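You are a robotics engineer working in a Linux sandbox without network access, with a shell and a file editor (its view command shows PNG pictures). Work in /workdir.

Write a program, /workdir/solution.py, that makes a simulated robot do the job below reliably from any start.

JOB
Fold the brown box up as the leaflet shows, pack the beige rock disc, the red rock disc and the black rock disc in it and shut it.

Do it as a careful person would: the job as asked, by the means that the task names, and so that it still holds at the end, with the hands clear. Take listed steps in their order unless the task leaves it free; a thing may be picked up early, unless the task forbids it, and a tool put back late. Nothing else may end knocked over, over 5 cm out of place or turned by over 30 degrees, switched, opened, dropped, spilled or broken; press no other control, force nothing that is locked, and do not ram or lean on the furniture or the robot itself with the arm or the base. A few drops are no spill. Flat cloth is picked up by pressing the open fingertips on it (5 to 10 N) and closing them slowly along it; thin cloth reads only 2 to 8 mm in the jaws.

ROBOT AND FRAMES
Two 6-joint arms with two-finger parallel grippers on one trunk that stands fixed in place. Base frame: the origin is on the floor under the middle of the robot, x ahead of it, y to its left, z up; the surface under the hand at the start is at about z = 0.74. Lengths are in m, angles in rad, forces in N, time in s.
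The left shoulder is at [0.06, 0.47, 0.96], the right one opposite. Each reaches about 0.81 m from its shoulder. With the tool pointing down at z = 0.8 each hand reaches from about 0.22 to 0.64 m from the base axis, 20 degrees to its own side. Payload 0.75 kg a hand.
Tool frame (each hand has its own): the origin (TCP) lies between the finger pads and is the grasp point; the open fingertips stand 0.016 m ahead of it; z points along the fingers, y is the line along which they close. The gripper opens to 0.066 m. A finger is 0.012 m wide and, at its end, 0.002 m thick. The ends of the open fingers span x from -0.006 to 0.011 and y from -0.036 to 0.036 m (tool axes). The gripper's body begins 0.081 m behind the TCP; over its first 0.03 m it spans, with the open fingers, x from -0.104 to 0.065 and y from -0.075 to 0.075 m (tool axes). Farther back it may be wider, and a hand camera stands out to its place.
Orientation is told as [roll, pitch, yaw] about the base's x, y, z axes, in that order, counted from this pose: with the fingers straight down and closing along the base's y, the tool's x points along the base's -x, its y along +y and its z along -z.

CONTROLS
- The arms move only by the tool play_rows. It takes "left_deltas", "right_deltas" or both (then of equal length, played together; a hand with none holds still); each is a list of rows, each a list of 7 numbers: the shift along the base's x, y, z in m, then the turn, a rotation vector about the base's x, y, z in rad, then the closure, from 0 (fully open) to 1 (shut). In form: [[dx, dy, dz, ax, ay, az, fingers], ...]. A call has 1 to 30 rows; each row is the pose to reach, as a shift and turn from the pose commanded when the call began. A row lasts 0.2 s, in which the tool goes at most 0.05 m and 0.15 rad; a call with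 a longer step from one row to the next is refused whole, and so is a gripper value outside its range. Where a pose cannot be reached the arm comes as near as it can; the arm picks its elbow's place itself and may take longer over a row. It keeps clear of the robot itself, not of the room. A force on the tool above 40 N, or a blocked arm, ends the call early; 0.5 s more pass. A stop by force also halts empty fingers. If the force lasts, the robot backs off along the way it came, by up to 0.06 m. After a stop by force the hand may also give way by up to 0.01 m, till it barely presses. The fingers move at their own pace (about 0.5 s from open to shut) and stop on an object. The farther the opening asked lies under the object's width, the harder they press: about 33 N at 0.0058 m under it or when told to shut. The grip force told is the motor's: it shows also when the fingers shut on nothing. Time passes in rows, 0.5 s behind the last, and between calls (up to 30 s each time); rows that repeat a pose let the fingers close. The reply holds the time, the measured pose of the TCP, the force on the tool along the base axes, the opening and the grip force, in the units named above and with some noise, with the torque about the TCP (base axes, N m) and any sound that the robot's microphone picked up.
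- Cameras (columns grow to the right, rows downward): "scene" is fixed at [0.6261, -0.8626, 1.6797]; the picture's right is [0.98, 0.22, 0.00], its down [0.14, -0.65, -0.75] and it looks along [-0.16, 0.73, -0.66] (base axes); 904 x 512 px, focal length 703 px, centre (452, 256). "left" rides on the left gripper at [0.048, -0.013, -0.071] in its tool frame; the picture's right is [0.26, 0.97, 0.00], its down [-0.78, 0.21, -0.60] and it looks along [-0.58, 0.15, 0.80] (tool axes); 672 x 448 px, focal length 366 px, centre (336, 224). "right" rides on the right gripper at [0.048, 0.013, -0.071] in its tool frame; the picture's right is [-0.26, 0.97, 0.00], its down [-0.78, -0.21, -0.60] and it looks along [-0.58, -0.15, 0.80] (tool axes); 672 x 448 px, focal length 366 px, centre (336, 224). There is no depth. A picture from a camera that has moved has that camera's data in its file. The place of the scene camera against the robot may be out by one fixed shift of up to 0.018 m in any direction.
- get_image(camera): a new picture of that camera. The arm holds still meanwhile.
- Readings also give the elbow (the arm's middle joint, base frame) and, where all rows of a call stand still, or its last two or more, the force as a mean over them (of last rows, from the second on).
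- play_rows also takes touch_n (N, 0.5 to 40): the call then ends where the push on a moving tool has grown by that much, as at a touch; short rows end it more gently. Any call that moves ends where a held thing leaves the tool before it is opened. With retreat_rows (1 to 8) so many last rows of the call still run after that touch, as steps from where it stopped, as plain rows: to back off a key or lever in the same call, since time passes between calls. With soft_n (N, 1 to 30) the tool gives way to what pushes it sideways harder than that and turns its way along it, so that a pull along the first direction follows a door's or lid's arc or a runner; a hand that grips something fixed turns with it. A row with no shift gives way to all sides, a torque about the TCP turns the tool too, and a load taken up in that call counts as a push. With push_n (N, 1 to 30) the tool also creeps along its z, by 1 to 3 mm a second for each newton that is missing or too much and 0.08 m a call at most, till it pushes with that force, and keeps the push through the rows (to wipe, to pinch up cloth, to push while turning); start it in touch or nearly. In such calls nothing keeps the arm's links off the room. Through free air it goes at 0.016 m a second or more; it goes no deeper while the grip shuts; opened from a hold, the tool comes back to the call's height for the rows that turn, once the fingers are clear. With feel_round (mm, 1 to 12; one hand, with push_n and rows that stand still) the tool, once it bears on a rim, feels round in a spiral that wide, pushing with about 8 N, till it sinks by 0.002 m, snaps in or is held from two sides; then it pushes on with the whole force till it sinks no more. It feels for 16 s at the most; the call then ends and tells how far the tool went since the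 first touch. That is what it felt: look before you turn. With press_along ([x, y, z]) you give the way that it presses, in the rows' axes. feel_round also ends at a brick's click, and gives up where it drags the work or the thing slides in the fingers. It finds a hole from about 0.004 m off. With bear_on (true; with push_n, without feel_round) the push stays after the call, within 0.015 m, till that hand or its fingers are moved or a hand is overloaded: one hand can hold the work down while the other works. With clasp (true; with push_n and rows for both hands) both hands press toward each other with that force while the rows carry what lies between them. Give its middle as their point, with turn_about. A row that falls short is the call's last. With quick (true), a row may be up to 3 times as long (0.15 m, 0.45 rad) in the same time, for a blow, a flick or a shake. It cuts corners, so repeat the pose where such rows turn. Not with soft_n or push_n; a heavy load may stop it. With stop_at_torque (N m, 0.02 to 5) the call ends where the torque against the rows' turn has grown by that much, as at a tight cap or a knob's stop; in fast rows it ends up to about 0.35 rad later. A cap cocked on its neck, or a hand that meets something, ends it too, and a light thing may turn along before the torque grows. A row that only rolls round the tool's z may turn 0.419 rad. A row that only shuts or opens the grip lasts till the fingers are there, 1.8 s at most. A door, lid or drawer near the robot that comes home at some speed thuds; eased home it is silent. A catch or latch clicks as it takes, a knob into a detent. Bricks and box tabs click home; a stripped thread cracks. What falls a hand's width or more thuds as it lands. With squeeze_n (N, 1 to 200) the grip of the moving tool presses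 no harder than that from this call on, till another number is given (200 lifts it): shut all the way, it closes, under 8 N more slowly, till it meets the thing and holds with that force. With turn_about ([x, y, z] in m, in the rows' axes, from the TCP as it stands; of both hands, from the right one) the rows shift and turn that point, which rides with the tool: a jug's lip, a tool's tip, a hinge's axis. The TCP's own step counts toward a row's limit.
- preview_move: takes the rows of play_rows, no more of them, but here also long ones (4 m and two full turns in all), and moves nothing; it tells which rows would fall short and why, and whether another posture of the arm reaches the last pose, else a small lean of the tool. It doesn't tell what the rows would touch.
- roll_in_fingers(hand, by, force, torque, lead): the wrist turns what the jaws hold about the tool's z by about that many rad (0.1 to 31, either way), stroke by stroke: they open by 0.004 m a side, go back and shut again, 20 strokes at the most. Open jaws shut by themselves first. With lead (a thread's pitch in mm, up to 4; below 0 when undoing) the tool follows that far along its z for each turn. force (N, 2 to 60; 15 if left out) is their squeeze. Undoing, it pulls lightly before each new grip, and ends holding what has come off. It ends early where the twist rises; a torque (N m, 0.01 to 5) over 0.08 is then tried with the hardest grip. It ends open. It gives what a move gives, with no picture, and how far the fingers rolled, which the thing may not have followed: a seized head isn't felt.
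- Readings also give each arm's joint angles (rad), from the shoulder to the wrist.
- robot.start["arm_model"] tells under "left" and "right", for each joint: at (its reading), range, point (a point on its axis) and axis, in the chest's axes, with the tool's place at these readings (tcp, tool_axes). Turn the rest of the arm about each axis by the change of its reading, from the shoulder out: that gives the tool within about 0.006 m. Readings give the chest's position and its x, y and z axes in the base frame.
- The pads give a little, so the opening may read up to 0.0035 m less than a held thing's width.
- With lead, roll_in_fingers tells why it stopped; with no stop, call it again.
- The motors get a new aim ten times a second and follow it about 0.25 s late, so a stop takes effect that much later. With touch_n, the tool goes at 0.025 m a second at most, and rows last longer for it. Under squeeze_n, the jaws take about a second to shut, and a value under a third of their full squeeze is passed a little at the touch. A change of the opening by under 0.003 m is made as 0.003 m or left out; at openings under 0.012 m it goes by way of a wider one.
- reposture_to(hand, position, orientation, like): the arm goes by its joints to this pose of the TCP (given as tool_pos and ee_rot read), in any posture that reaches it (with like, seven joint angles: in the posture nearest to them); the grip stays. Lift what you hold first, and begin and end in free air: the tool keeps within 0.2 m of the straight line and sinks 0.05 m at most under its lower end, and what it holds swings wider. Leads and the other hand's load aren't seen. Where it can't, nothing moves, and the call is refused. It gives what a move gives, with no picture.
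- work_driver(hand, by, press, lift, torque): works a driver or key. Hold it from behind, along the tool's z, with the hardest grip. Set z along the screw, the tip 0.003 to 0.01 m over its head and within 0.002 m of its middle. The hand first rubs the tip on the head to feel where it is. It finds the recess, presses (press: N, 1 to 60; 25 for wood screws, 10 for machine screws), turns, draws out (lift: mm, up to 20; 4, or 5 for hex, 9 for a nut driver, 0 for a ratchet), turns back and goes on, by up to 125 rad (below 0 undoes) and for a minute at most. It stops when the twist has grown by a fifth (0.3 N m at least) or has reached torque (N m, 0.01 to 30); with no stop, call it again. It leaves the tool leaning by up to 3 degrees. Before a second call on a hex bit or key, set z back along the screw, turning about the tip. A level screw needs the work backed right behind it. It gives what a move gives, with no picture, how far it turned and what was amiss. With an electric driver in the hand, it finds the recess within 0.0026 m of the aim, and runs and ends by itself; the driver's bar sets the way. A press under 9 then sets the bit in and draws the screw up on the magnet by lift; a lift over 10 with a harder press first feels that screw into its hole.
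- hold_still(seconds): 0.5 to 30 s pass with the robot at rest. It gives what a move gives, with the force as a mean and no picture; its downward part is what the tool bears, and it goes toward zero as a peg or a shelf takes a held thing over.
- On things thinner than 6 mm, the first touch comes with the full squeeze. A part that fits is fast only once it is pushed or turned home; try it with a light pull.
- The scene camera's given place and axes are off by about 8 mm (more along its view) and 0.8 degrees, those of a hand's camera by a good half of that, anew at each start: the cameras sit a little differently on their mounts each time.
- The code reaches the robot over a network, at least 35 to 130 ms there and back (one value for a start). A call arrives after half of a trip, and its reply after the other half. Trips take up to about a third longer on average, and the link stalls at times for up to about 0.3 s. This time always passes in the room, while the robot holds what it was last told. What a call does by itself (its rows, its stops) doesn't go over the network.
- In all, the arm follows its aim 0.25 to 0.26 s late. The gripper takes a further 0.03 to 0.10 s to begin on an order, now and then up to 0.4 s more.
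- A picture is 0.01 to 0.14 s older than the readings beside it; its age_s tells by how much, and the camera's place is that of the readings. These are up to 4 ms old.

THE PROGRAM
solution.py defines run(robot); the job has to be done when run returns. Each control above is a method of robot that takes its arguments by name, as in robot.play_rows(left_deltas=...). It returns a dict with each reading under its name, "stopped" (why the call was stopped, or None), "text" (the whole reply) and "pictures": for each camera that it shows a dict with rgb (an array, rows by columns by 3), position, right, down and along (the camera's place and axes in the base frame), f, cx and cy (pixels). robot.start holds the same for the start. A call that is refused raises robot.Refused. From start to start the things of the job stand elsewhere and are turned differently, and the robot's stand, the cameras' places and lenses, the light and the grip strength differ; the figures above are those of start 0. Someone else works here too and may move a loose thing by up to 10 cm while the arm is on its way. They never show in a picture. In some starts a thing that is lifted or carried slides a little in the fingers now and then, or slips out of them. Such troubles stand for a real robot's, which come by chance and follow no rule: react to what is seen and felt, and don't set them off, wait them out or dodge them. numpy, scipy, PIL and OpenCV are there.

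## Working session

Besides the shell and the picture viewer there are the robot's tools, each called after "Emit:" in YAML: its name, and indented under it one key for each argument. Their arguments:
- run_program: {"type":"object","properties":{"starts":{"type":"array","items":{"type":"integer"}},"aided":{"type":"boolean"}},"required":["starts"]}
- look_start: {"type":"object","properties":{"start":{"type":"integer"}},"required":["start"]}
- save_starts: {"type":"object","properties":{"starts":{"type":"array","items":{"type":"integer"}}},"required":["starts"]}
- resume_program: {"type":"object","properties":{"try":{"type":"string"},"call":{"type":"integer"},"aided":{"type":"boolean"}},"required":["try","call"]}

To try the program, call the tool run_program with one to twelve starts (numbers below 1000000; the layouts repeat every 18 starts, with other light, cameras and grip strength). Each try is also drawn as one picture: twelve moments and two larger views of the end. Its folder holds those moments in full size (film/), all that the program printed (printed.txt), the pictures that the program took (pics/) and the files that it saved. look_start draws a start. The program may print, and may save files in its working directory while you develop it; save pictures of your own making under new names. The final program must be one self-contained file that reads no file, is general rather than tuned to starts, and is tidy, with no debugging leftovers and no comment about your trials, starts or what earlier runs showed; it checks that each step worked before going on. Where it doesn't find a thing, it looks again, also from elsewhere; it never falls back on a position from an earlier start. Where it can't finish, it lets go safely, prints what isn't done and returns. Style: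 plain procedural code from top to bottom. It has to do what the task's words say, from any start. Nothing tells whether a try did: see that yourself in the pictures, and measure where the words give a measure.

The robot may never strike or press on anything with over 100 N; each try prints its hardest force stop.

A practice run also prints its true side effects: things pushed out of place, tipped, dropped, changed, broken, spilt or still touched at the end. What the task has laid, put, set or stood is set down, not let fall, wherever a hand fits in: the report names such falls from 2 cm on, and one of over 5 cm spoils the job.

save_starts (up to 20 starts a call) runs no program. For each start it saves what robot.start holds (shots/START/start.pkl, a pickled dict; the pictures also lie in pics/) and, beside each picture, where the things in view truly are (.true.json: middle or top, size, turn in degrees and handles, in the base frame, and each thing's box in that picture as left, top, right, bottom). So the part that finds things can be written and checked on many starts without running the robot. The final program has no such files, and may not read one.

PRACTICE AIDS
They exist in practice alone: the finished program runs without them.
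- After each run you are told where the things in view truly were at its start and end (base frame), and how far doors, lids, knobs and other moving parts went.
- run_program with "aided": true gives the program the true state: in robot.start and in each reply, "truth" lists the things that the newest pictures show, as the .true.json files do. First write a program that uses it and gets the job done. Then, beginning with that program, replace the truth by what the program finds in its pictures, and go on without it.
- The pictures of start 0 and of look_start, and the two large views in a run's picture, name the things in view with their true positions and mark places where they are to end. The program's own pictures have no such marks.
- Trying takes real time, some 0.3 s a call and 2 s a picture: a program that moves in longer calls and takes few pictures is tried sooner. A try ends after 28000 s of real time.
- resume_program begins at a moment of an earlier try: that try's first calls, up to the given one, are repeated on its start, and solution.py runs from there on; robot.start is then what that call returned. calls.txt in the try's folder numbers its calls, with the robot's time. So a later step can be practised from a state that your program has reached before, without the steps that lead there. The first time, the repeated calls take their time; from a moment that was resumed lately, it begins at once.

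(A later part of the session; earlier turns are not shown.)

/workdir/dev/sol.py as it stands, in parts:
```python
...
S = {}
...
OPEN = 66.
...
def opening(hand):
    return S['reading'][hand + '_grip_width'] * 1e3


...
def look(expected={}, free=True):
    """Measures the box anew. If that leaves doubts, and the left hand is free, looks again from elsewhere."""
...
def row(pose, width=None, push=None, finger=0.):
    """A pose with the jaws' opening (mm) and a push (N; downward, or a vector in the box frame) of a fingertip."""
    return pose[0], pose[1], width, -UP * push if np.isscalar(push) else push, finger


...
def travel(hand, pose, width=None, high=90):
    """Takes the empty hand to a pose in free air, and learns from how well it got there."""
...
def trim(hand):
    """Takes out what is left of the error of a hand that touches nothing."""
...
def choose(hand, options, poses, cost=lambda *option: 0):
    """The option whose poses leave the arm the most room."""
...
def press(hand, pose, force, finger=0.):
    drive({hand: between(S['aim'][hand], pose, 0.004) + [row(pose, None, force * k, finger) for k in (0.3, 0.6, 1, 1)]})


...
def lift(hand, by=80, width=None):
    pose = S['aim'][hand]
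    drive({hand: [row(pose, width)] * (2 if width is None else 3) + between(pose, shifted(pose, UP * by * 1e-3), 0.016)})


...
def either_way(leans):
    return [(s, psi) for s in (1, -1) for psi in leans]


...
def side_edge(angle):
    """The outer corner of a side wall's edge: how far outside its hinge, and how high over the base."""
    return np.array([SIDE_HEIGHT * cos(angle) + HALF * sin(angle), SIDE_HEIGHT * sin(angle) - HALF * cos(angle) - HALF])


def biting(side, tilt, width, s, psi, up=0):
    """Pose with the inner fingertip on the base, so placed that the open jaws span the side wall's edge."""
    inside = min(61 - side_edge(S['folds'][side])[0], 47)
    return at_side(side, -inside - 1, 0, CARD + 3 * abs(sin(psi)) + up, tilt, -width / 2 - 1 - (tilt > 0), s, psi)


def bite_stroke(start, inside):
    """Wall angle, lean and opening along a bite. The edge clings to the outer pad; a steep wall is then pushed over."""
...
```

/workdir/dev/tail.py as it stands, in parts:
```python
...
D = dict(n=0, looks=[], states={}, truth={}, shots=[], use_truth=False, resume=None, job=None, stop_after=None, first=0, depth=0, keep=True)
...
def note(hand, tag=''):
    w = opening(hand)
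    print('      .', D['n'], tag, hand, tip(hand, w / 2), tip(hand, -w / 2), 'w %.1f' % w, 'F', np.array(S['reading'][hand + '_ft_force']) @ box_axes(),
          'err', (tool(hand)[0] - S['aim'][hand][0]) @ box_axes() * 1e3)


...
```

```bash
cd /workdir && cat src/7_pack.py && cat src/4_look.py
```

```text
# ---------------------------------------------------------------- packing and shutting

SEATS = np.array([(-48, 22), (48, 22), (0, 12), (-55, -12), (55, -12), (0, -15)])


def on_disc(foot, azimuth, tilt, s, up=0):
    """Pose in which the jaws take a disc low down by its rim, or so many mm above that."""
    R = axes(lean(azimuth, tilt), s * heading(azimuth + 90))
    return foot + (UP * (3 + 4 * sin(tilt) + up) + heading(azimuth) * 6 * sin(tilt) / cos(tilt)) * 1e-3 - R @ TIP, R


def in_box(foot):
    return (abs(to_box(foot)[:2]) < [96, 61]).all()


def find_disc(colour):
    """Looks for a disc with the scene camera, then from above the box and the table."""
    foot = spot_disc(picture('scene'), colour)
    for point in (from_box([0, 0, 0]), [0.5, -0.1, TABLE], [0.35, -0.1, TABLE], [0.55, 0.1, TABLE]):
        if foot is None:
            overlook('right', np.array(point), 0.3)
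            foot = spot_disc(picture('right'), colour)
    if foot is None:
        raise Trouble(f'the {colour} disc is not to be seen')
    return foot


def pack_disc(colour, foot):
    """Takes a disc from where it lies and sets it down in the box; returns where, or None if that came to nothing."""
    def taking(tilt, s, azimuth, up=0):
        outward = foot - JOINT_POINTS[1] * [1, -1, 1]
        return on_disc(foot, np.degrees(np.arctan2(outward[1], outward[0])), tilt, s, up)

    def laying(tilt, s, azimuth, up=0):
        return on_disc(from_box([*seat, CARD]), np.degrees(S['place'][2]) + azimuth, tilt, s, up)

    seat = max(SEATS, key=lambda seat: min([np.linalg.norm(seat - other) for other in S['packed'].values()] + [48]))
    way = choose('right', [(tilt, s, azimuth) for tilt in range(15, 51, 5) for s in (1, -1) for azimuth in (90, 100, 110)],
                 lambda *way: [taking(*way), taking(*way, 70), laying(*way, 70), laying(*way)],
                 lambda tilt, s, azimuth: 0.02 * tilt + 0.005 * abs(azimuth - 90))
    travel('right', taking(*way, 45), 64, 85)
    seen = spot_disc(picture('right'), colour)
    if seen is None or np.linalg.norm(seen - foot) > 0.025:
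        park('right')
        return None
    foot = seen
    move('right', taking(*way, 25))
    move('right', taking(*way), 10)
    if 36 < grip('right', 28) < 45:
        drive({'right': route('right', laying(*way, 55), 80)})
        learn('right', 0.5 * joint_error('right'))
    if 36 < opening('right') < 45:
        look(free=False)
        move('right', laying(*way, 55))
        move('right', laying(*way, -1), 7)
    held = 36 < opening('right') < 45
    lift('right', 75, min(opening('right') + 9, OPEN))
    if held:
        return seat
    park('right')


def pack():
    for colour in ('beige', 'red', 'black'):
        for _ in range(4):
            if colour in S['packed']:
                break
            foot = find_disc(colour)
            seat = to_box(foot)[:2] if in_box(foot) else pack_disc(colour, foot)
            if seat is not None:
                S['packed'][colour] = seat
        if colour not in S['packed']:
            raise Trouble(f'the {colour} disc cannot be packed')
    scene = picture('scene')
    for colour in list(S['packed']):
        foot = spot_disc(scene, colour)
        if foot is not None and not in_box(foot):
            del S['packed'][colour]
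            raise Trouble(f'the {colour} disc lies outside the box')


def shut():
    """The left hand draws the lid over; the right holds the box, then turns the flap in so that it passes the rim."""
    def on_lid(s, back, lid, tilt, short, off=0):
        R, t = folded({'back': back, 'lid': lid})['lid']
        point = R @ [-15, 218 - short, -HALF - off] + t + np.array([0, cos(tilt), sin(tilt)]) * np.clip((180 - back - lid) / 5, 0, 4)
        return at(point, axes(lean(90, tilt), [s, 0, 0]))

    def at_rim(s, y, z, tilt=20):
        return at([40, y, z], axes(lean(90, tilt), [s, 0, 0]))

    look()
    settle('lid')
    park('left')
    back, lid = S['folds']['back'], S['folds']['lid']
    r, = choose('right', [(1,), (-1,)], lambda s: [at_rim(s, -55, z, 35) for z in (47, 77)],
                lambda s: 0.5 * (at_rim(s, -55, 47, 35)[1][2, 0] > 0))
    travel('right', at_rim(r, -55, 59, 35), 50, 80)
    trim('right')
    press('right', at_rim(r, -55, 47, 35), 10)
    keys = blend([(back, lid, -40, 30, 12), (back + 15, lid + 12, -40, 30, 3), (80, lid + 10, -30, 27, 0), (90, 34, -22, 22, 0),
                  (90, 43, -22, 20, 0), (90, 56, -25, 22, 0), (90, 56, -25, 22, 0)], 3)
    s, = choose('left', [(1,), (-1,)], lambda s: [on_lid(s, *key) for key in keys[::2]],
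                lambda s: 0.5 * (box_axes()[:, 1] @ on_lid(s, *keys[-1])[1][:, 0] > 0))
    travel('left', shifted(on_lid(s, *keys[0]), box_axes() @ [0, 0.04, 0.02]), 50, 150)
    move('left', on_lid(s, *keys[0]))
    drive({'left': [on_lid(s, *key) for key in keys]})
    drive({'right': [S['aim']['right']] * 2 + [at_rim(r, *key) for key in ((-60, 53, 34), (-72, 57, 33), (-84, 60, 30))]})
    drive({'left': [row(on_lid(s, 90, *key), None, 2) for key in blend([(56, -25, 22), (65, -35, 24), (65, -35, 24)], 2)],
           'right': [at_rim(r, -84, 60, tilt) for tilt in (28, 26, 24, 22, 20)]})
    learn('right', 0.5 * joint_error('right'))
    drive({'right': [row(at_rim(r, *key), None, np.array([0, 4, 0])) for key in blend([(-84, 60), (-66, 55), (-52, 50), (-52, 50)], 3)],
           'left': [row(on_lid(s, 90, 65, -35, 24), None, np.array([0, -1.5, -3]))]})
    drive({'left': [row(on_lid(s, 90, a, -35, 26), None, np.array([0, -1.5, -4])) for a in (67, 69, 71, 73, 75, 77, 77)]})
    drive({'right': [at_rim(r, *key) for key in ((-57, 51), (-65, 53), (-80, 60), (-100, 85))]})
    drive({'left': [row(on_lid(s, 90, a, -35, 26), None, 5) for a in (79, 81, 83, 85, 87, 90, 90, 90)]})
    lift('left')
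    for hand in HANDS:
        park(hand)
    wait(5)
    look({'back': 88, 'lid': 92, 'flap': 87})
    if S['folds']['back'] + S['folds']['lid'] < 173:
        raise Trouble('the lid did not stay shut')


# ---------------------------------------------------------------- the job

def survey():
    """Finds the flat blank, and uses it as a pattern to calibrate the arms and cameras."""
    fit, S['place'] = search_box(picture('scene'), range(-180, 180, 3))
    if fit < 0.5:
        raise Trouble('the blank is not to be seen')
    pics, chance = [], np.random.default_rng(S['tries'])
    for hand in HANDS:
        views = 0
        for _ in range(2000):
            pose = vantage(hand, from_box([0, chance.uniform(0, 100), 0]), chance.uniform(0.2, 0.32),
                           chance.uniform(-1.2, 1.2) + 0.55 - 0.35 * SIDE[hand], chance.uniform(-0.6, 0.6), chance.uniform(-0.4, 0.7))
            ends = pose[0] - np.outer([0, 0.15], pose[1][:, 2])
            if pose[0][2] < TABLE + 0.08 or ends[:, 0].min() < 0.27 or to_box(ends)[:, 1].max() > 150:
                continue
            if min(min(room(hand, p) for p in between(S['aim'][hand], pose, 0.03)), room(hand, pose)) < 1:
                continue
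            move(hand, pose, 35)
            learn(hand, 0.35 * joint_error(hand))
            pics.append(picture(hand))
            views += 1
            if views == 7:
                break
        park(hand)
    pics.append(picture('scene'))
    calibrate(pics)
    for hand in HANDS:
        S['aim'][hand] = forward(hand, inverse(hand, S['aim'][hand])[0] + S['calibration'][hand][:6])[:2]
        S['bent'][hand] = inverse(hand, S['aim'][hand])[0]
    map_table(pics[-1])


def withdraw():
    """Lets go of everything and takes both hands up and away."""
    wait(0.5)
    for hand in HANDS:
        take_stock(hand)
        holding = S['reading'][hand + '_finger_force'] > 2
        drive({hand: [row(S['aim'][hand], min(opening(hand) + 16 * holding, OPEN))] * 3}, 200)
    for hand in HANDS:
        pose = S['aim'][hand]
        if pose[0][2] < TABLE + 0.2:
            move(hand, shifted(pose, -0.06 * pose[1][:, 2]))
        park(hand)


def begin(robot):
    S.clear()
    S.update(robot=robot, reading=robot.start, clicks=0, tries=0, green={}, folds=dict.fromkeys(HINGES, 0.), adrift=set(),
             place=np.array([0.35, 0.1, 0]), top=np.zeros(MAP_SIZE, np.uint8), things=np.zeros(MAP_SIZE, np.uint8), packed={},
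             calibration={'left': np.zeros(12), 'right': np.zeros(12), 'scene': np.zeros(6)}, aim={}, bent={}, command={},
             width=dict.fromkeys(HANDS, OPEN), bias=dict.fromkeys(HANDS, np.zeros(6)), sense=dict.fromkeys(HANDS, np.zeros(6)))
    lose_commands()
    for hand in HANDS:
        take_stock(hand)
    for hand in HANDS:
        park(hand)


STEPS = (('finding the blank', survey), ('folding the sides', fold_sides), ('folding the ears', fold_ears),
         ('folding the front wall', fold_front), ('folding the back wall', fold_back),
         ('folding the wings and the flap', fold_lid), ('packing the discs', pack), ('shutting the box', shut))


def run(robot):
    begin(robot)
    for index, (title, step) in enumerate(STEPS):
        for S['tries'] in range(3):
            try:
                if index and S['tries']:
                    look()
                step()
                break
            except (Trouble, robot.Refused) as trouble:
                print(f'Trouble while {title}: {trouble}')
                withdraw()
        else:
            print('Not done: ' + ', '.join(title for title, _ in STEPS[index:]))
            return
    print('The box is folded, packed and shut.')
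def angles(x):
    return dict(zip(HINGES, x[3:-6]))


def view(pic, x):
    p, R = camera(pic)
    return (p, R) if pic['name'] == 'scene' else (p + x[-6:-3], from_rotvec(x[-3:]) @ R)


def refine(pics, x, prior, spread, reaches):
    """Fits the box to pictures. x holds its place, its hinges' angles and a small shift and turn of the hand's camera."""
    def residuals(x):
        frames = folded(angles(x))
        return np.concatenate([misfit(pic, view(pic, x), x[:3], frames, match) for pic, match in zip(pics, matches)]) / 2

    for reach in reaches:
        matches = [matched(pic, view(pic, x), x[:3], angles(x), reach) for pic in pics]
        x, information, _ = descend(residuals, x, prior, spread, 0.15 * reach + 0.1, 2)
    return x, np.sqrt(np.diag(np.linalg.inv(information + np.diag(spread ** -2.))))


def measure(pics, place, expected):
    """Finds the box near a place; the expected hinges have been worked on since it was last seen.

    Returns the share of its edges that agree with the pictures, its place, its folds and their doubts.
    """
    def votes(x):
        return np.hstack([agreement(pic, view(pic, x), x[:3], angles(x)) for pic in pics])

    def scan(x, k, low, high):
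        return max((np.r_[x[:k], angle, x[k + 1:]] for angle in np.arange(low, high, 2.)),
                   key=lambda x: votes(x)[1].sum() - 0.15 * abs(x[k] - prior[k]))

    prior = np.r_[place, [expected.get(name, S['folds'][name]) for name in HINGES], np.zeros(6)]
    spread = np.r_[0.02, 0.02, 0.1, [10 if name in expected else 2 for name in HINGES], [0.0015] * 3, [0.005] * 3]
    x, _ = refine(pics, prior, prior, spread, (14, 8, 4))
    for k, name in enumerate(HINGES, 3):
        if name in expected:
            x = scan(x, k, min(S['folds'][name], prior[k]) - 16, max(S['folds'][name], prior[k]) + 17)
            prior[k] = x[k]
    x, doubt = refine(pics, x, prior, spread, (6, 4, 2))
    for k, name in enumerate(HINGES, 3):
        panel, vote = votes(x)
        if vote[panel == NAMES.index(name)].sum() < -4:
            x = scan(x, k, -30, 110)
            prior[k], spread[k] = x[k], 10
            x, doubt = refine(pics, x, prior, spread, (4, 2))
    vote = votes(x)[1]
    return vote.clip(0).sum() / (abs(vote).sum() + 10), x[:3], angles(x), angles(doubt)


def picture(name):
    shot = call('get_image', camera=name)['pictures'][name]
    return prepared(dict(shot, joints=None if name == 'scene' else joints(name)), name)


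def vantage(hand, point, distance, yaw, roll, pitch):
    """Pose from which a hand's camera looks at a point."""
    R = from_rotvec(UP * yaw) @ Rotation.from_euler('xy', [roll, pitch]).as_matrix() @ DOWN
    sight = unit([-0.422, 0.112 * SIDE[hand], 0.921])
    return point - R @ (sight * distance + [0.048, -0.013 * SIDE[hand], -0.071]), R


def box_height():
    return carried(EDGES[:, 0], EDGES[:, 1:4], folded(S['folds']))[:, 2].max()


def overlook(hand, point, distance):
    """Takes a hand's camera to where it sees a point from above, if there is a way."""
    poses = [vantage(hand, point, distance, yaw, 0, pitch) for yaw in np.arange(-3, 3, 0.4) for pitch in (0, 0.2, 0.43)]
    for pose in sorted(poses, key=lambda pose: abs(inverse(hand, pose)[0] - joints(hand)).max() + pose[1][2, 2]):
        if room(hand, pose) > 1 and min(room(hand, p) for p in route(hand, pose, box_height() + 40)) > 0.3:
            return travel(hand, pose, OPEN, box_height() + 40)


def look(expected={}, free=True):
    """Measures the box anew. If that leaves doubts, and the left hand is free, looks again from elsewhere."""
    for attempt in range(3 if free else 1):
        if attempt == 1:
            overlook('left', from_box([0, 0.7 * max(box_height() - 50, 0), 0]), 0.22 + 0.0008 * box_height())
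        if attempt == 2:
            park('left')
        pics = [picture('scene'), picture('left')]
        found = measure(pics, S['place'], expected)
        if found[0] < 0.9:
            place = search_box(pics[0], np.degrees(S['place'][2]) + np.arange(-48, 49, 3))[1]
            found = max(found, *(measure(pics, start, expected) for start in (found[1], place)), key=lambda found: found[0])
        fit, place, folds, doubt = found
        if fit > 0.85 and (attempt or all(doubt[name] < 2.5 for name in expected if name not in ('front', 'top', 'inner'))):
            break
    if fit < 0.7:
        raise Trouble('the box cannot be made out')
    S['place'], S['folds'] = place, folds


# ---------------------------------------------------------------- seeing the table and the discs

# For each piece of work: the panels that lie flat then, and where the box has to be for both arms to reach all of it.
# That is where a x + b y + c yaw + d > 0 (mm, degrees) for each of its (a, b, c, d); the sum is about the mm to spare.
WORK = {'ears': (NAMES, [(0.12, -0.23, 2.5, 103), (-0.66, 0.74, -0.39, 148), (1, -0.05, 0.16, -342),
                         (-0.71, 0.53, 1.2, 238), (0, 0, -2.6, -26), (0, -1, 0, 250)]),
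        'front': ([name for name in NAMES if name not in HANDS and 'ear' not in name],
                  [(0.53, -0.03, 2.2, -91), (-0.47, -0.59, -1.72, 166), (0, 1, 0, -38), (0, 0, -2.6, -42)]),
        'lid': (['base', 'back', 'lid'],
                [(-0.42, -0.85, -0.8, 234), (-0.54, 0.28, 2.08, 224), (0.78, 0.62, -0.18, -285), (0, 0, -2.6, -42)])}
PLACE_UNITS = np.array([1e3, 1e3, 180 / np.pi])


def hulls(mask, least):
    """Fills out the patches of a map that are larger than so many cells."""
    filled = np.zeros(mask.shape, np.uint8)
    patches = cv2.morphologyEx(mask.astype(np.uint8), cv2.MORPH_OPEN, np.ones((3, 3)))
    for contour in cv2.findContours(patches, cv2.RETR_EXTERNAL, cv2.CHAIN_APPROX_SIMPLE)[0]:
        if cv2.contourArea(contour) > least:
            cv2.fillPoly(filled, [cv2.convexHull(contour)], 1)
    return filled


def depth(mask):
    """How far (mm) each cell lies inside a mask; below 0 outside."""
    inside, outside = (cv2.distanceTransform(m, cv2.DIST_L2, 5) for m in (mask, 1 - mask))
    return (inside - outside) * MAP_CELL * 1e3


def map_table(pic):
    """Brings the maps of the table's top and of the other things on it up to date."""
    table, card, bright = (from_above(pic, pic[k]) for k in ('table', 'card', 'bright'))
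    S['top'] = S['top'] | hulls((table > 0.5) | footprint(['base'], S['place']), 3000)
    S['things'] = hulls((table < 0.5) & ((S['things'] > 0) | (depth(S['top']) > 10) & (card < 0.5) & (bright > 0.9)), 100)


def spare(work, places):
    """By how many mm places for a piece of work are in reach, on the table and clear of other things."""
    def least(field, names):
        x, y = EDGES[np.isin(EDGES[:, 0], [NAMES.index(name) for name in names])][::2, 1:3].T * 1e-3
        c, s = np.cos(places[:, 2:]), np.sin(places[:, 2:])
        spots = np.dstack([places[:, :1] + c * x - s * y, places[:, 1:2] + s * x + c * y])
        return sample(field, (spots - MAP_CORNER)[..., ::-1] / MAP_CELL).min(1)

    (flat, bounds), places = WORK[work], np.atleast_2d(places)
    reach = (np.c_[places * PLACE_UNITS, np.ones(len(places))] @ np.transpose(bounds)).min(1)
    return np.min([reach, least(depth(S['top']), ['base']) + 25, -least(depth(S['things']), flat) - 3], 0)


def work_place(work):
    """The best place for a piece of work; the present one if it will do."""
    map_table(picture('scene'))
    places = np.vstack([S['place'], np.mgrid[290:411:5, 45:236:5, -40:-17:2].reshape(3, -1).T / PLACE_UNITS])
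    margin, way = spare(work, places), np.linalg.norm((places - places[0]) * [1e3, 1e3, 150], axis=1)
    return places[np.argmax(np.minimum(margin, 24) - 0.02 * way + 14 * (way == 0))]


def spot_disc(pic, colour):
    """The middle of the foot of a disc of that colour; None if the picture shows none."""
    red, warm, bright = pic['red'], pic['warm'], pic['bright']
    mask = {'beige': (red > 0.25) & (red < 0.55) & (warm - 0.4 * red > 0.07), 'red': (red > 0.45) & (warm < 0.15),
            'black': (red > 0.05) & (warm < -0.06) & (bright < 0.8)}[colour]
    levels = [cv2.morphologyEx(from_above(pic, mask, height, 2), cv2.MORPH_CLOSE, np.ones((7, 7))) for height in (0.004, 0.022)]
    radius = np.hypot(*(np.indices((31, 31)) - 15)) * 2
    inside, around = radius < 21, (radius > 21) & (radius < 29)
    score = cv2.filter2D(np.minimum(*levels), -1, inside / inside.sum() - around / around.sum())
    cells = np.moveaxis(np.indices(score.shape), 0, -1) * MAP_CELL / 2 + MAP_CORNER
    score *= cv2.resize(S['top'], None, fx=2, fy=2) * (np.linalg.norm(cells - JOINT_POINTS[1, :2] * [1, -1], axis=2) < 0.8)
    if score.max() < 0.6:
        return None
    peak = (score > score.max() - 0.08) & (np.linalg.norm(cells - cells[score == score.max()][0], axis=2) < 0.01)
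    return np.r_[cells[peak].mean(0), TABLE + 0.004]
```

```bash
cd /workdir && cat src/3_sight.py && cat dev/x1.py && cat dev/build.py && cat last.sh
```

```text
# ---------------------------------------------------------------- seeing the box

def make_edges(step=4.):
    """Points on the cut edges: panel, place, outward normal and direction on the flat blank."""
    rows = []
    for index, (name, (_, _, _, outline)) in enumerate(PANELS.items()):
        others = [p[3].astype('f4') for other, p in PANELS.items() if other != name]
        for ring in [outline] + (SLOTS if name == 'base' else []):
            for a, b in zip(ring, np.roll(ring, -1, 0)):
                n, d = int(np.linalg.norm(b - a) / step), unit(b - a)
                for u in (np.arange(n) + 0.5) / n if n > 1 else []:
                    p, normal = a + (b - a) * u, np.array([d[1], -d[0]])
                    hinge = any(cv2.pointPolygonTest(o, tuple(p + 0.7 * normal), False) >= 0 for o in others)
                    rows.append(np.r_[index, p, 0, normal, 0, d, 0, not hinge])
    return np.array(rows)


def make_raster():
    """Which panel covers each square mm of the flat blank."""
    raster = np.full((2 * RASTER_CENTRE,) * 2, 255, np.uint8)
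    for index, (_, _, _, outline) in enumerate(PANELS.values()):
        cv2.fillPoly(raster, [np.round(outline + RASTER_CENTRE).astype('i4')], index)
    return raster


RASTER_CENTRE = 260
EDGES, RASTER = make_edges(), make_raster()


def prepared(shot, name):
    """Adds colour maps, measured against the green table so that light and colour cast drop out."""
    rgb = cv2.GaussianBlur(shot['rgb'].astype('f4'), (0, 0), 0.7) + 6
    red, warm, bright = np.log(rgb[..., 0] / rgb[..., 1]), np.log(rgb[..., 1] / rgb[..., 2]), rgb.mean(2)
    green = (red < -0.03) & (warm > 0) & (bright > 70)
    if green.mean() > (0.2 if name in S['green'] else 0.01):
        counts, bins = np.histogram(red[green], np.arange(-0.5, 0, 0.01))
        green &= abs(red - bins[np.argmax(counts)]) < 0.04
        S['green'][name] = [np.median(m[green]) for m in (red, warm, bright)]
    red0, warm0, bright0 = S['green'].get(name, S['green']['scene'])
    red, warm, bright = red - red0, warm - warm0, bright / bright0
    table = (red - 0.5 * warm < 0.085) & (red < 0.12) & (warm > -0.1) & (bright > 0.3)
    card = (red > 0.2) & (red + warm > 0.3) & (bright > 0.25)
    slope = np.hypot(*np.gradient(np.log(bright)))
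    ridge = cv2.GaussianBlur(slope, (0, 0), 0.6 if name == 'scene' else 1.5)
    return dict(shot, name=name, red=red, warm=warm, bright=bright, table=table.astype('f4'), card=card.astype('f4'),
                ridge=ridge / (ridge + 0.05),
                told=(np.array(shot['position'], float),
                      Rotation.from_matrix(np.array([shot['right'], shot['down'], shot['along']]).T).as_matrix()))


def camera(pic, calibration=None):
    """True position and axes of a picture's camera."""
    x = S['calibration'][pic['name']] if calibration is None else calibration
    if pic['name'] == 'scene':
        return pic['told'][0] + x[:3], from_rotvec(x[3:]) @ pic['told'][1]
    p0, R0 = forward(pic['name'], pic['joints'])[:2]
    p, R = forward(pic['name'], pic['joints'] + x[:6])[:2]
    return p + R @ (R0.T @ (pic['told'][0] - p0) + x[6:9]), R @ from_rotvec(x[9:]) @ R0.T @ pic['told'][1]


def project(pic, cam, points):
    Q = (points - cam[0]) @ cam[1]
    return Q[..., :2] / np.maximum(Q[..., 2:], 0.01) * pic['f'] + [pic['cx'] - 0.5, pic['cy'] - 0.5]


def sample(image, pixels):
    pixels = pixels.astype('f4').reshape(len(pixels), -1, 2)
    return cv2.remap(image, pixels[..., 0], pixels[..., 1], cv2.INTER_LINEAR)


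def silhouette(pic, cam, place, frames):
    mask = np.zeros(pic['red'].shape, np.uint8)

    def fill(name, ring, z, value):
        points = from_box(np.c_[ring, np.full(len(ring), z)] @ frames[name][0].T + frames[name][1], place)
        cv2.fillPoly(mask, [np.round(np.clip(project(pic, cam, points), -4000, 4000) * 8).astype('i4')], value, shift=3)

    for name, panel in PANELS.items():
        for z in (HALF, 0, -HALF):
            fill(name, panel[3], z, 1)
        for slot in SLOTS if name == 'base' else []:
            fill(name, slot, 0, 0)
    return mask


def carried(index, points, frames, shift=1):
    """Points (or, without shift, directions) of the flat blank, carried to the box frame by their panels."""
    index = index.astype(int)
    R, t = (np.array([frames[name][k] for name in NAMES]) for k in (0, 1))
    return np.einsum('nij,nj->ni', R[index], points) + shift * t[index]


def edges(pic, cam, place, folds):
    """The edge points in view: panel, place on the blank, pixel, outward direction, and whether no card lies behind."""
    frames, index, panel = folded(folds), EDGES[:, 0].astype(int), np.arange(len(NAMES))
    R, t = (np.array([frames[name][k] for name in NAMES]) for k in (0, 1))
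    eye = np.einsum('kji,kj->ki', R, (cam[0] - from_box([0, 0, 0], place)) @ box_axes(place) * 1e3 - t)
    view = eye[index] - EDGES[:, 1:4]
    face, cut_shows = np.sign(view[:, 2]), (view * EDGES[:, 4:7]).sum(1) > 0
    points = EDGES[:, 1:4] + UP * (HALF * face * np.where(cut_shows, -1, 1))[:, None]
    spots, ahead = (carried(index, points + k * EDGES[:, 7:10], frames) for k in (0, 1))
    world = from_box(spots, place)
    pixels = project(pic, cam, world)
    normal = (project(pic, cam, from_box(ahead, place)) - pixels)[:, ::-1] * [-1, 1] * face[:, None]
    normal /= np.linalg.norm(normal, axis=1)[:, None] + 1e-9
    covered = sample(silhouette(pic, cam, place, frames), pixels[:, None] + normal[:, None] * np.array([[-2], [2.2], [3.5]])) > 0
    free = covered[:, 0] & ~covered[:, 1:].any(1)
    rays = np.einsum('kji,nkj->nki', R, spots[:, None] - t) - eye
    share = -eye[:, 2] / rays[..., 2]
    cells = np.clip(eye[:, :2] + share[..., None] * rays[..., :2] + RASTER_CENTRE, 0, len(RASTER) - 1).astype(int)
    hidden = (RASTER[cells[..., 1], cells[..., 0]] == panel) & (share > 0) & (share < 1) & (panel != index[:, None])
    inner = covered.all(1) & ~hidden.any(1) & (EDGES[:, 10] > 0) & (R[index, 2, 2] < 0.95)
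    points[inner & cut_shows, 2] = 0
    pixels = project(pic, cam, from_box(carried(index, points, frames), place))
    keep = (free | inner) & ((world - cam[0]) @ cam[1][:, 2] > 0.03)
    return index[keep], points[keep], pixels[keep], normal[keep], free[keep]


def matched(pic, cam, place, folds, reach):
    """Edge points, each with the line across the picture on which an edge of its kind really shows near it."""
    index, points, pixels, normal, free = edges(pic, cam, place, folds)
    if not len(index):
        return index, points, normal, index
    s, rows = np.arange(-reach - 2.5, reach + 2.6, 0.5), np.arange(len(index))
    red, card, table, ridge = (sample(pic[k], pixels[:, None] + normal[:, None] * s[:, None])
                               for k in ('red', 'card', 'table', 'ridge'))
    rim = (red[:, 3:-7] - red[:, 7:-3]) * (red[:, :-10] - red[:, 10:] > 0.15) * (card[:, :-10] > 0.5) * (table[:, 10:] > 0.5)
    crest = (ridge[:, 5:-5] > np.maximum(ridge[:, 4:-6], ridge[:, 6:-4])) & (np.minimum(card[:, :-10], card[:, 10:]) > 0.5)
    strength = np.where(free[:, None], rim, crest * (ridge[:, 5:-5] - 0.35)) * (1 - 0.3 * abs(s[5:-5]) / (reach + 3))
    first = np.argmax(strength, 1)
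    window = red[rows[:, None], first[:, None] + np.arange(11)]
    share = np.clip((window - window[:, -1:]) / np.maximum(window[:, :1] - window[:, -1:], 1e-3), 0, 1)
    level = (pixels * normal).sum(1) + s[first] + np.where(free, 0.5 * (share.sum(1) - 0.5), 2.5)
    good = strength[rows, first] > 0.05
    return index[good], points[good], normal[good], level[good]


def agreement(pic, cam, place, folds):
    """Each edge point's panel, and its vote: 1 where the picture shows it, -1 where it shows otherwise, 0 if hidden."""
    index, _, pixels, normal, free = edges(pic, cam, place, folds)
    if not len(index):
        return np.zeros((2, 0))
    card, table, ridge = (sample(pic[k], pixels[:, None] + normal[:, None] * np.array([[-2.5], [0], [2.5]]))
                          for k in ('card', 'table', 'ridge'))
    return np.array([index, np.where(free, card[:, 0] * table[:, 2] - table[:, 0] - card[:, 2],
                                     card[:, 0] * card[:, 2] * np.clip(4 * (ridge[:, 1] - 0.35), -1, 1) - table.max(1))])


def misfit(pic, cam, place, frames, match):
    index, points, normal, level = match
    return (project(pic, cam, from_box(carried(index, points, frames), place)) * normal).sum(1) - level


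def descend(residuals, x, prior, spread, tolerance, rounds=3):
    """Robust Gauss-Newton steps; returns the parameters, their information matrix and the residuals."""
    for _ in range(rounds):
        r = residuals(x)
        J = np.array([(residuals(x + d) - r) for d in np.diag(spread * 1e-3)]).T / (spread * 1e-3)
        weight = 1 / (1 + (r / tolerance) ** 2)
        information = J.T @ (J * weight[:, None])
        x = x - np.linalg.solve(information + np.diag(spread ** -2.), J.T @ (weight * r) + (x - prior) / spread ** 2)
    return x, information, residuals(x)


def place_camera(pic):
    """Where a camera must stand to see the flat blank as it does, with the information matrix; None if unclear."""
    cam, frames = camera(pic), folded({})
    _, _, pixels, normal, _ = edges(pic, cam, S['place'], {})
    if len(pixels) < 60:
        return None
    nods = np.radians(np.arange(-9, 9.1, 0.75))
    turns = from_rotvec([(a, b, c) for a in nods for b in nods for c in nods[::4]])
    centre, score = [pic['cx'] - 0.5, pic['cy'] - 0.5], 0
    for side in (-1, 1):
        rays = np.c_[(pixels + 6 * side * normal - centre) / pic['f'], np.ones(len(pixels))][::2] @ turns
        score -= side * sample(pic['card'] - pic['table'], rays[..., :2] / rays[..., 2:] * pic['f'] + centre).sum(1)
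    first, x = cam[1] @ turns[np.argmax(score)], np.zeros(6)

    def moved(x):
        return cam[0] + x[:3], from_rotvec(x[3:]) @ first

    for reach in (12, 8, 5, 3, 2, 2):
        match = matched(pic, moved(x), S['place'], {}, reach)
        if len(match[0]) < 60:
            return None
        x, information, r = descend(lambda x: misfit(pic, moved(x), S['place'], frames, match), x, x,
                                    np.repeat([0.01, 0.03], 3) / np.sqrt(reach), 0.3 * reach)
    return (moved(x), information) if np.median(abs(r)) < 0.5 else None


def calibrate(pics):
    """Finds the joints' offsets, the cameras' true places and the blank's place from pictures of the flat blank."""
    views = []
    for pic in pics:
        found = place_camera(pic)
        if found:
            doubt = np.linalg.inv(found[1]) + np.diag(np.repeat([0.0004, 0.0015], 3) ** 2)
            views.append((pic, found[0], np.linalg.cholesky(np.linalg.inv(doubt)).T))
    if any(sum(view[0]['name'] == name for view in views) < n for name, n in (('left', 4), ('right', 4), ('scene', 1))):
        raise Trouble('too few clear views of the blank')
    spread = np.r_[[0.03, 0.015, 0.02, 0.05, 0.03, 0.04, 0.004, 0.004, 0.004, 0.007, 0.007, 0.002] * 2,
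                   [0.02] * 3, [0.015] * 3, 1, 1, 1]
    origin = from_box([0, 0, 0])

    def parts(x):
        return {'left': x[:12], 'right': x[12:24], 'scene': x[24:30]}

    def residuals(x):
        Q, out = turn(UP, x[32]), []
        for pic, seen, weight in views:
            p, R = camera(pic, parts(x)[pic['name']])
            out.append(weight @ np.r_[(p - origin - [x[30], x[31], 0]) @ Q + origin - seen[0], to_rotvec(Q.T @ R @ seen[1].T)])
        return np.r_[np.concatenate(out), x / spread]

    x = least_squares(residuals, np.zeros(33), loss='soft_l1', f_scale=2, x_scale=spread).x
    if np.sqrt(np.mean(residuals(x)[:-33] ** 2)) > 2.5:
        raise Trouble('the views of the blank do not agree')
    S['calibration'], S['place'] = parts(x), S['place'] + x[30:]


MAP_CORNER, MAP_CELL, MAP_SIZE = np.array([0., -0.5]), 0.004, (225, 300)


def from_above(pic, image, height=0., fineness=1):
    """A picture's map laid out on a level over the table, with rows along the base's x."""
    cells = np.moveaxis(np.indices(np.multiply(MAP_SIZE, fineness)), 0, -1) * MAP_CELL / fineness + MAP_CORNER
    return sample(image.astype('f4'), project(pic, camera(pic), np.dstack([cells, np.full(cells.shape[:2], TABLE + height)])))


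def footprint(names, place):
    """The cells of the map that some panels of the flat blank cover."""
    mask = np.zeros(MAP_SIZE, np.uint8)
    for name in names:
        ring = PANELS[name][3]
        cells = (from_box(np.c_[ring, np.zeros(len(ring))], place)[:, :2] - MAP_CORNER) / MAP_CELL
        cv2.fillPoly(mask, [np.round(cells[:, ::-1] * 8).astype('i4')], 1, shift=3)
    return mask > 0


def search_box(pic, yaws):
    """Looks for the box, folded as it is, all over the table; returns how well it fits (1 at best) and its place."""
    seen, found = from_above(pic, pic['card'] - pic['table']), []
    centre = np.round((S['place'][:2] - MAP_CORNER) / MAP_CELL)
    for yaw in np.radians(yaws):
        shape = silhouette(pic, camera(pic), np.r_[centre * MAP_CELL + MAP_CORNER, yaw], folded(S['folds']))
        inside = cv2.getRectSubPix(from_above(pic, shape), (181, 181), centre[::-1].tolist())
        around = cv2.dilate(inside, np.ones((11, 11))) - inside
        score = cv2.filter2D(seen, -1, inside / inside.sum() - around / around.sum(), borderType=cv2.BORDER_CONSTANT) / 2
        found.append((score.max(), *(np.unravel_index(score.argmax(), MAP_SIZE) * np.array(MAP_CELL) + MAP_CORNER), yaw))
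    score, *place = max(found)
    return score, np.array(place)


D['resume']=('082_start9',40)
_drive=drive
def drive(paths,squeeze=None):
    _drive(paths,squeeze)
    if D.get('verbose'):
        for h in paths: note(h,'%s ff %.1f'%(traceback.extract_stack()[-2].name,S['reading'][h+'_finger_force']))
        if D.get('snap') and traceback.extract_stack()[-2].name=='bite_side': picture('left')
def job():
    D['verbose']=D['snap']=True
    for k in range(2): bite_side('right')
D['job']=job
import glob,sys
src=''.join(open(f).read() for f in sorted(glob.glob('/workdir/src/[0-9]_*.py')))
open('/workdir/dev/sol.py','w').write(src)
if len(sys.argv)>1:
    tail='' if sys.argv[1]=='final' else '\n\n'+open('/workdir/dev/tail.py').read()+'\n'+'\n'.join(sys.argv[2:])+'\n'
    open('/workdir/solution.py','w').write(src.rstrip('\n')+'\n'+tail)
#!/bin/sh
cat $(ls -d /workdir/runs/* | tail -1)/printed.txt
```

```bash
cd /workdir && cat runs/082_start9/printed.txt | cut -c1-220 | head -150
```

```text
6 t=9 survey()
calibrated {'left': array([ 0. , -0.3,  0.7,  0.1,  0.3, -0.7]), 'right': array([ 0.3,  0.1, -0.4, -0.5,  0.9, -1. ])} [289.7  91.5 -36. ] [-4.1  0.1  0. ]
38 t=63 fold_sides()
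    40 look moved [-0.3  0.5 -0.1] err [-4.5  0.8 -0.1]  cpu 0.7
40 t=63 bite_side('right',)
    51 look moved [-5.8  4.4  0. ] err [-4.4  0.4 -0. ]  cpu 0.7
51 t=90 bite_side('right',)
    61 look moved [-3.7  3.3 -0.2] err [-4.3  0.5 -0.1]  cpu 0.7
61 t=109 bite_side('right',)
    72 look moved [-4.1  4.9  0.1] err [-4.3  0.5 -0.1]  cpu 0.7
72 t=128 bite_side('right',)
    81 look moved [-4.6  5.  -0.1] err [-4.2  0.6  0. ]  cpu 1.4
81 t=145 bite_side('right',)
    91 look moved [-3.9  2.8  0.3] err [-4.3  0.4  0. ]  cpu 0.7
91 t=164 bite_side('right',)
    101 look moved [-4.6  4.8 -0.6] err [-4.3  0.6 -0.1] right 2 cpu 0.7
101 t=183 bite_side('right',)
    112 look moved [-5.7  4.5  0.8] err [-4.2  0.5 -0. ] right 17(-3) cpu 0.7
112 t=202 bite_side('right',)
    122 look moved [-9.7  7.5  0.5] err [-4.3  0.2  0.2] right 25(-4) cpu 0.7
122 t=220 bite_side('right',)
    133 look moved [-13.9  10.9  -0.8] err [-4.4  0.2  0.1] right 32(-4) cpu 0.7
Trouble while folding the sides: the right side does not come up
133 t=240 withdraw()
    140 look moved [ 0.   0.1 -0. ] err [-4.5  0.1  0. ]  cpu 0.4
140 t=252 fold_sides()
    142 look moved [ 0.2 -0.4  0.1] err [-4.3 -0.2  0.1]  cpu 1.4
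142 t=252 bite_side('right',)
    151 look moved [-13.5  10.4  -0.3] err [-2.7 -2.3  0.3] right 36 cpu 0.6
151 t=274 bite_side('right',)
    161 look moved [-18.4  17.   -2. ] err [-4.5  0.5  0. ] right 41 cpu 0.7
161 t=300 bite_side('right',)
    172 look moved [-8.3  6.7 -0.7] err [-4.1 -0.5  0.1] right 74 cpu 0.7
173 t=323 carry([0.38, 0.175, -30.002],)
      grip left 1.8 [-1.7 -0.8 -0.3]
    181 look moved [-2.6 -1.7 -0.1] err [-4.4  0.1  0.1]  cpu 0.4
183 t=353 hold('right', (15, -125), 115, 48, 50, 12)
187 t=363 bite_side('left',)
    198 look moved [ 0.3 -0.8 -0.2] err [-4.8 -0.  -0.1] left 23 cpu 0.7
198 t=385 bite_side('left',)
    208 look moved [ 0.8 -1.  -0.3] err [-4.7 -0.2  0.2] left 27 cpu 0.7
208 t=403 bite_side('left',)
    219 look moved [ 0.1 -0.2 -0.1] err [-4.6 -0.5  0.1] left 45 cpu 0.7
219 t=422 bite_side('left',)
    228 look moved [ 2.7 -2.8 -1.1] err [-4.6 -0.3  0.1] left 75 cpu 0.8
228 t=444 crease_side('left', 15)
    237 look moved [ 0.3 -0.   0. ] err [-4.3 -0.3  0.1] left 89, left front ear -17, left back ear -18 cpu 1.3
237 t=468 crease_side('right', 15)
    244 look moved [ 0.3 -0.1 -0. ] err [-4.  -0.4  0.1] right 93, right front ear -34, right back ear -34 cpu 1.2
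244 t=491 fold_ears()
244 t=491 roll_ear('left', 'back')
      grip left 2.2 [-1.9  0.6 -2.6]
    256 look moved [-0.1  0.2 -0. ] err [-4.1 -0.3  0.1] left back ear 84 cpu 1.2
256 t=520 roll_ear('right', 'back')
      grip left 2.3 [ 0.2  0.2 -1.6]
    267 look moved [0.  0.1 0.2] err [-4.  -0.   0.1] right back ear 84, right 87 cpu 1.2
267 t=546 tuck_ear('right', 'back', 168)
    273 look moved [-2.2  0.3  0.5] err [-4.1  0.   0.1] right back ear 92 cpu 0.6
273 t=560 roll_ear('left', 'front')
      grip left 2.2 [-1.8 -0.3 -2. ]
    284 look moved [-0.3  0.3  0. ] err [-4.2  0.3  0.1] left front ear 84, left 86 cpu 1.2
284 t=583 tuck_ear('left', 'front', 164)
    291 look moved [ 0.3 -0.3 -0. ] err [-4.1  0.1  0.1] left front ear 92 cpu 0.7
291 t=598 roll_ear('right', 'front')
      grip left 2.2 [-1.   0.2 -4.3]
    302 look moved [ 2.8  1.5 -1.4] err [-4.  -0.1 -0.2] right front ear 78, right 84 cpu 1.2
302 t=626 tuck_ear('right', 'front', 164)
    308 look moved [-3.4  3.1  1.4] err [-4.   0.6  0.1] right front ear 88, back 2 cpu 0.6
309 t=642 fold_front()
309 t=642 raise_front()
310 t=642 carry([0.325, 0.06, -26.002],)
      grip left 1.8 [-1.  -0.2  0.7]
    316 look moved [2.7 0.  0.2] err [-3.7 -0.2  0. ] back -0 cpu 0.4
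    324 look moved [-3.9  4.9 -0.1] err [-5.8  3.5 -0.3] front 2, left 90 cpu 0.4
324 t=668 hold('left', (-10, 24), -80, 25, 34, 14)
    331 look moved [ 2.3 -3.9  0.3] err [-3.9 -0.1  0.2] front 29 cpu 0.6
331 t=687 roll_front()
      >> 333 play_rows stopped in row 30 (right hand): the held thing left the tool; the commanded pose is now the measured one []
336 t=713 click_front()
      >> 337 play_rows None ['heard: click, click']
    344 look moved [1.4 1.1 0.3] err [-3.3  0.7  0.2] top 82, inner 97, front 89, right front ear 90(-3), right 91(-3) cpu 0.4
350 t=738 fold_back()
351 t=738 take_front()
      grip right 8.5 [1.4 1.5 2.8]
355 t=745 raise_lid()
      grip left 1.8 [-0.3 -1.3 -1.8]
    375 look moved [1.6 0.9 0.8] err [-3.7  0.2  0.3] inner 86(+10), top 95(-11), left wing 68, back 43, left back ear 87(-3) cpu 11.3 [0.89, 0.89, 0.14]
375 t=796 tuck_wing('left', 168)
      >> 378 play_rows stopped in row 20 (left hand): the held thing left the tool; the commanded pose is now the measured one []
    381 look moved [ 4.9 -0.5 -3. ] err [-3.4 -0.1 -0. ] inner 86(+9), top 95(-11), left wing 91, back 38, lid 28 cpu 0.6
    384 look moved [-0.1  0.3 -0.1] err [-3.2  0.4  0.1] top 94(-11), inner 86(+9) cpu 0.4
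384 t=825 fold_lid()
388 t=831 carry([0.315, 0.095, -26.002],)
      grip left 1.8 [ 0.  -0.3  0.7]
    397 look moved [ 1.2 -2.  -0.6] err [-3.1 -0.  -0.1] top 94(-11), inner 86(+9) cpu 0.4
399 t=852 hold('right', (30, 4), 112, 31, 64, 20)
404 t=861 take_wing('right',)
      grip left 2.0 [-1.   0.2 -1.6]
    416 look moved [-0.  -1.2  0.2] err [-3.2 -0.   0.3] inner 86(+9), top 94(-11), back 41, right wing 60 cpu 1.1
416 t=886 tuck_wing('right', 168)
    424 look moved [-1.  -0.6  0.4] err [-3.2  0.2  0.4] inner 84(+10), top 95(-12), back 39, right wing 90 cpu 0.6
424 t=903 roll_flap(130,)
      grip left 1.8 [-1.4  0.6 -2.5]
    431 look moved [-0.4 -0.3 -0.1] err [-3.6 -0.1  0.4] inner 84(+10), top 95(-12), flap 62, back 19, lid 22 cpu 1.2
433 t=927 pack()
      spot beige scene (array([ 615.7, -179.1,  744. ]), array([ 389. , -110.1,    4. ]), array([-3.3,  0.9]))
434 t=927 pack_disc('beige', [0.616, -0.179, 0.744])
      spot beige right (array([ 617., -178.,  744.]), array([ 389.6, -108.6,    4. ]), array([-2.,  2.]))
      grip right 40.5 [ 0.7 -1.1 -1.3]
    442 look moved [-0.   0.2 -0.1] err [-3.6  0.3  0.1] top 95(-12) cpu 0.4
      spot red scene (array([ 539., -157.,  744.]), array([ 310.6, -124. ,    4. ]), array([-3.,  0.]))
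446 t=946 pack_disc('red', [0.539, -0.157, 0.744])
      spot red right (array([ 539., -155.,  744.]), array([ 309.7, -122.2,    4. ]), array([-3.,  2.]))
      grip right 40.5 [-1.7 -1.5 -2.4]
    454 look moved [-0.9  0.5 -0.1] err [-3.7  0.6  0.2] top 95(-12) cpu 0.4
      spot black scene (array([ 463.4, -136. ,  744. ]), array([ 234.8, -137.9,    4. ]), array([-1.6, -1. ]))
458 t=964 pack_disc('black', [0.463, -0.136, 0.744])
      spot black right (array([ 463., -134.,  744.]), array([ 233.6, -136.3,    4. ]), array([-2.,  1.]))
      grip right 40.5 [-0.8 -1.7 -2.7]
    466 look moved [-0.2  0.1 -0.1] err [-3.7  0.7  0.1] top 95(-12) cpu 0.4
      spot beige scene (array([267.8, 136.7, 744. ]), array([-61.1,  20. ,   4. ]), array([-8.2,  3.7]))
      spot red scene None
      spot black scene (array([318.2, 103.6, 744. ]), array([-1.2, 12.6,  4. ]), array([-2.8, -1.4]))
470 t=981 shut()
    472 look moved [ 0.3  0.1 -0. ] err [-3.6  0.6  0. ] top 95(-12) cpu 0.4
494 t=1032 overlook('left', [0.336, 0.136, 0.74], np.float64(0.3160996579177295))
    497 look moved [-0.9 -2.3  0.4] err [-3.7  0.9  0.1] back 87, lid 95(-6), right back ear 89(+3), top 95(-13), flap 84(-36), left back ear 89(-3), inner 84(+10) cpu 2.9
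The box is folded, packed and shut.
END calls 497 t 1037.2
```

```bash
cd /workdir && cat runs/083_start9/printed.txt | cut -c1-220 | head -40; cat runs/082_start0/printed.txt | cut -c1-200 | sed -n 1,24p
```

```text
40 t=63 bite_side('right',)
      . 41 travel ff 0.2 left [143.7  -1.5   9.3] [77.7 -1.3 13. ] w 66.1 F [ 1.  -0.2  2.7] err [-1.  -1.4  3.4]
      . 42 trim ff 0.1 left [146.1   1.9   3.4] [80.1  1.8  6.4] w 66.1 F [ 2.3 -0.3  1.5] err [ 1.3  1.9 -2.8]
      . 43 trim ff 0.2 left [145.1   1.6   3.3] [79.1  1.6  6.6] w 66.1 F [ 0.6 -0.5 -3.2] err [ 0.4  1.6 -2.8]
      . 44 trim ff 0.0 left [144.6   0.7   3.3] [78.6  0.6  6.7] w 66.1 F [ 2.5 -1.  -3. ] err [-0.2  0.7 -2.8]
      . 45 press ff 0.1 left [146.   -0.3  -1.9] [80.9 -0.3  1. ] w 65.2 F [-2.5  1.1 26.3] err [ 1.6 -0.3 -1.3]
      . 46 bite_side ff 8.4 left [139.9  -0.5  -1. ] [81.3 -0.5  1.5] w 58.7 F [ 7.5 -2.3 10.5] err [ 1.2 -0.5 -0.7]
      . 48 bite_side ff 0.0 left [119.2   0.7  31.5] [80.5  0.3  3.3] w 47.9 F [ 5.5 -1.7  7.9] err [-1.3  0.5 -2.6]
      . 50 bite_side ff 0.0 left [141.2   0.   21.3] [77.8  0.2  2.5] w 66.1 F [-8.1  2.4  8. ] err [-1.8  0.1 -0.7]
      . 52 lift ff 0.1 left [142.6  -0.8  77.7] [79.2 -0.7 59.1] w 66.1 F [ 0.5  0.3 -3.4] err [-0.3 -0.7 -4.2]
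    54 look moved [-3.5  3.  -0. ] err [-4.1  0.4 -0.2] right 5 cpu 0.7
54 t=89 bite_side('right',)
      . 55 travel ff 0.1 left [145.6  -0.4  11.7] [79.6 -0.4 15. ] w 66.1 F [ 0.2 -0.6  2.9] err [ 0.8 -0.5  2.4]
      . 56 trim ff 0.0 left [143.7   0.5   6.1] [77.6  0.4  9.6] w 66.1 F [ 0.8 -1.5  1. ] err [-1.1  0.5 -3.1]
      . 57 trim ff 0.0 left [144.9   0.    8.6] [78.9  0.  12.1] w 66.1 F [-8.6  2.5  1.6] err [ 0.1  0.1 -0.6]
      . 58 press ff 0.2 left [147.    0.   -1.3] [80.9  0.   1.3] w 66.1 F [-1.1 -0.5 25.4] err [ 2.   0.1 -0.8]
      . 59 bite_side ff 8.5 left [138.9   0.1  -0.9] [81.3  0.2  1.6] w 57.6 F [ 3.  -1.6 13.1] err [ 0.7  0.2 -0.5]
      . 61 bite_side ff 0.0 left [117.9   2.1  31. ] [79.   1.7  2.7] w 48.1 F [ 4.  -1.6 10.4] err [-2.4  1.9 -2.9]
      . 63 bite_side ff 0.0 left [141.7   0.7  21.2] [78.4  0.7  2.2] w 66.1 F [-8.5  3.8  9.3] err [-1.1  0.7 -1.1]
      . 65 lift ff 0.1 left [142.3   0.   76.4] [79.   0.1 57.3] w 66.1 F [ 0.4 -0.7 -2.8] err [-0.5  0.1 -5.9]
    67 look moved [-5.8  4.9 -0.1] err [-4.3  0.7  0.1] right 18(-3) cpu 0.6
END calls 67 t 107.4
6 t=8 survey()
calibrated {'left': array([ 0.6, -0.2,  0.3, -1. ,  0.1, -0.8]), 'right': array([-0.6,  0.4, -0.2,  1.2,  1.7,  1. ])} [314.7 174.6 -44.8] [-2.7 -0.  -0.1]
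38 t=66 fold_sides()
    40 look moved [-0.2 -0.4 -0. ] err [-2.9 -0.3 -0.1]  cpu 1.5
40 t=66 bite_side('left',)
    51 look moved [ 6.5 -4.8  0.6] err [-3.   0.4 -0.1]  cpu 0.7
51 t=89 bite_side('left',)
    61 look moved [ 8.8 -6.5  1. ] err [-3.   1.  -0.2]  cpu 1.4
61 t=106 bite_side('left',)
    71 look moved [ 5.6 -6.1  0.3] err [-2.8  0.1 -0.2] left 24 cpu 0.7
71 t=124 bite_side('left',)
    81 look moved [ 13.4 -10.6   1. ] err [-3.2 -0.5 -0.1] left 38 cpu 0.7
81 t=142 bite_side('left',)
    93 look moved [ 5.5 -4.8 -0.2] err [-2.7 -0.7 -0.3] left 76 cpu 1.5
94 t=170 carry([0.38, 0.175, -30.002],)
      grip left 1.8 [ 0.1  0.5 -1.1]
    101 look moved [ 0.1 -1.6 -0.2] err [-2.7 -0.6 -0.2]  cpu 1.2
103 t=190 hold('right', (15, -125), 115, 48, 50, 12)
106 t=198 bite_side('right',)
    117 look moved [-5.7  1.2  1.8] err [-2.6 -1.4 -0.1] right 19 cpu 1.5
117 t=217 bite_side('right',)
    125 look moved [-2.4  0.3  0.7] err [-2.5 -1.5 -0.2] right 30 cpu 0.7
125 t=234 bite_side('right',)
    136 look moved [ 0.1 -0.2  0.1] err [-2.4 -1.9 -0.1] right 45 cpu 0.7
```

```bash
cd /workdir && cat > dev/x2.py <<'EOF'
_drive=drive
def drive(paths,squeeze=None):
    _drive(paths,squeeze)
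    if D.get('verbose'):
        who=traceback.extract_stack()[-2].name
        if who in ('press','bite_side'):
            for h in paths: note(h,'%s ff %.1f'%(who,S['reading'][h+'_finger_force']))
def bite_side(side):
    print(D['n'],'bite',side,P)
    start = S['folds'][side]
    flat, steep, reach = start < 6, start > 36, side_edge(start)[0]
    first, span = P['first'] if flat else 1, min(61, 47 + reach)
    def rocked(tilt, width, under, force):
        return row(biting(side, tilt, min(width, OPEN), s, psi), min(width - under, OPEN), force, -s * width / 2)
    s, psi = choose('left', either_way(range(-25, 26, 5)), lambda *way: [biting(side, t, 60, *way) for t in (-3, 12, 24, 37)],
                    lambda s, psi: 0.03 * abs(psi))
    travel('left', biting(side, first, OPEN, s, psi, 10 + side_edge(start)[1]), OPEN, 70)
    trim('left')
    press('left', biting(side, first, OPEN, s, psi), P['f0'], -s * OPEN / 2)
    force = P['f']
    drive({'left': [rocked(first, span, 8, force)] * 6}, P['sq'] if flat else 5)
    stroke = bite_stroke(start, span - reach + np.clip(opening('left') - span + (1.5 if flat else 0.7), -5, 4))
    under = 1.5 if steep else 6
    rows=[rocked(tilt, width, under, force) for _, tilt, width in stroke + stroke[-1:] * 2]
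    if P.get('split'):
        for k in range(0,len(rows),4): drive({'left':rows[k:k+4]}, 11 if steep and k==0 else None)
    else: drive({'left': rows}, 11 if steep else None)
    rest, slack = 0.58 * (stroke[-1][0] - 12), np.clip(opening('left') - stroke[-1][2], -6, 3) + 2
    back = [(tilt, width + slack) for angle, tilt, width in stroke[::-1] if angle > rest - 4][::2]
    drive({'left': [rocked(*stroke[-1][1:], under, 0.4 * force)] * 2 + [rocked(*key, 0, 0.4 * force) for key in back]
           + [rocked(back[-1][0], back[-1][1] + more, 0, 0.2 * force) for more in (4, 8, 12)]})
    lift('left', 60)
    look({side: rest})
EOF
cat > dev/x2a.py <<'EOF'
D['resume']=('082_start9',40)
P=dict(first=-3,f0=20,f=30,sq=10,split=True)
def job():
    D['verbose']=True
    for k in range(4):
        if S['folds']['right']<58: bite_side('right')
D['job']=job
EOF
python3 dev/build.py dev "$(cat dev/x2.py dev/x2a.py)"
```

```text
(no output)
```

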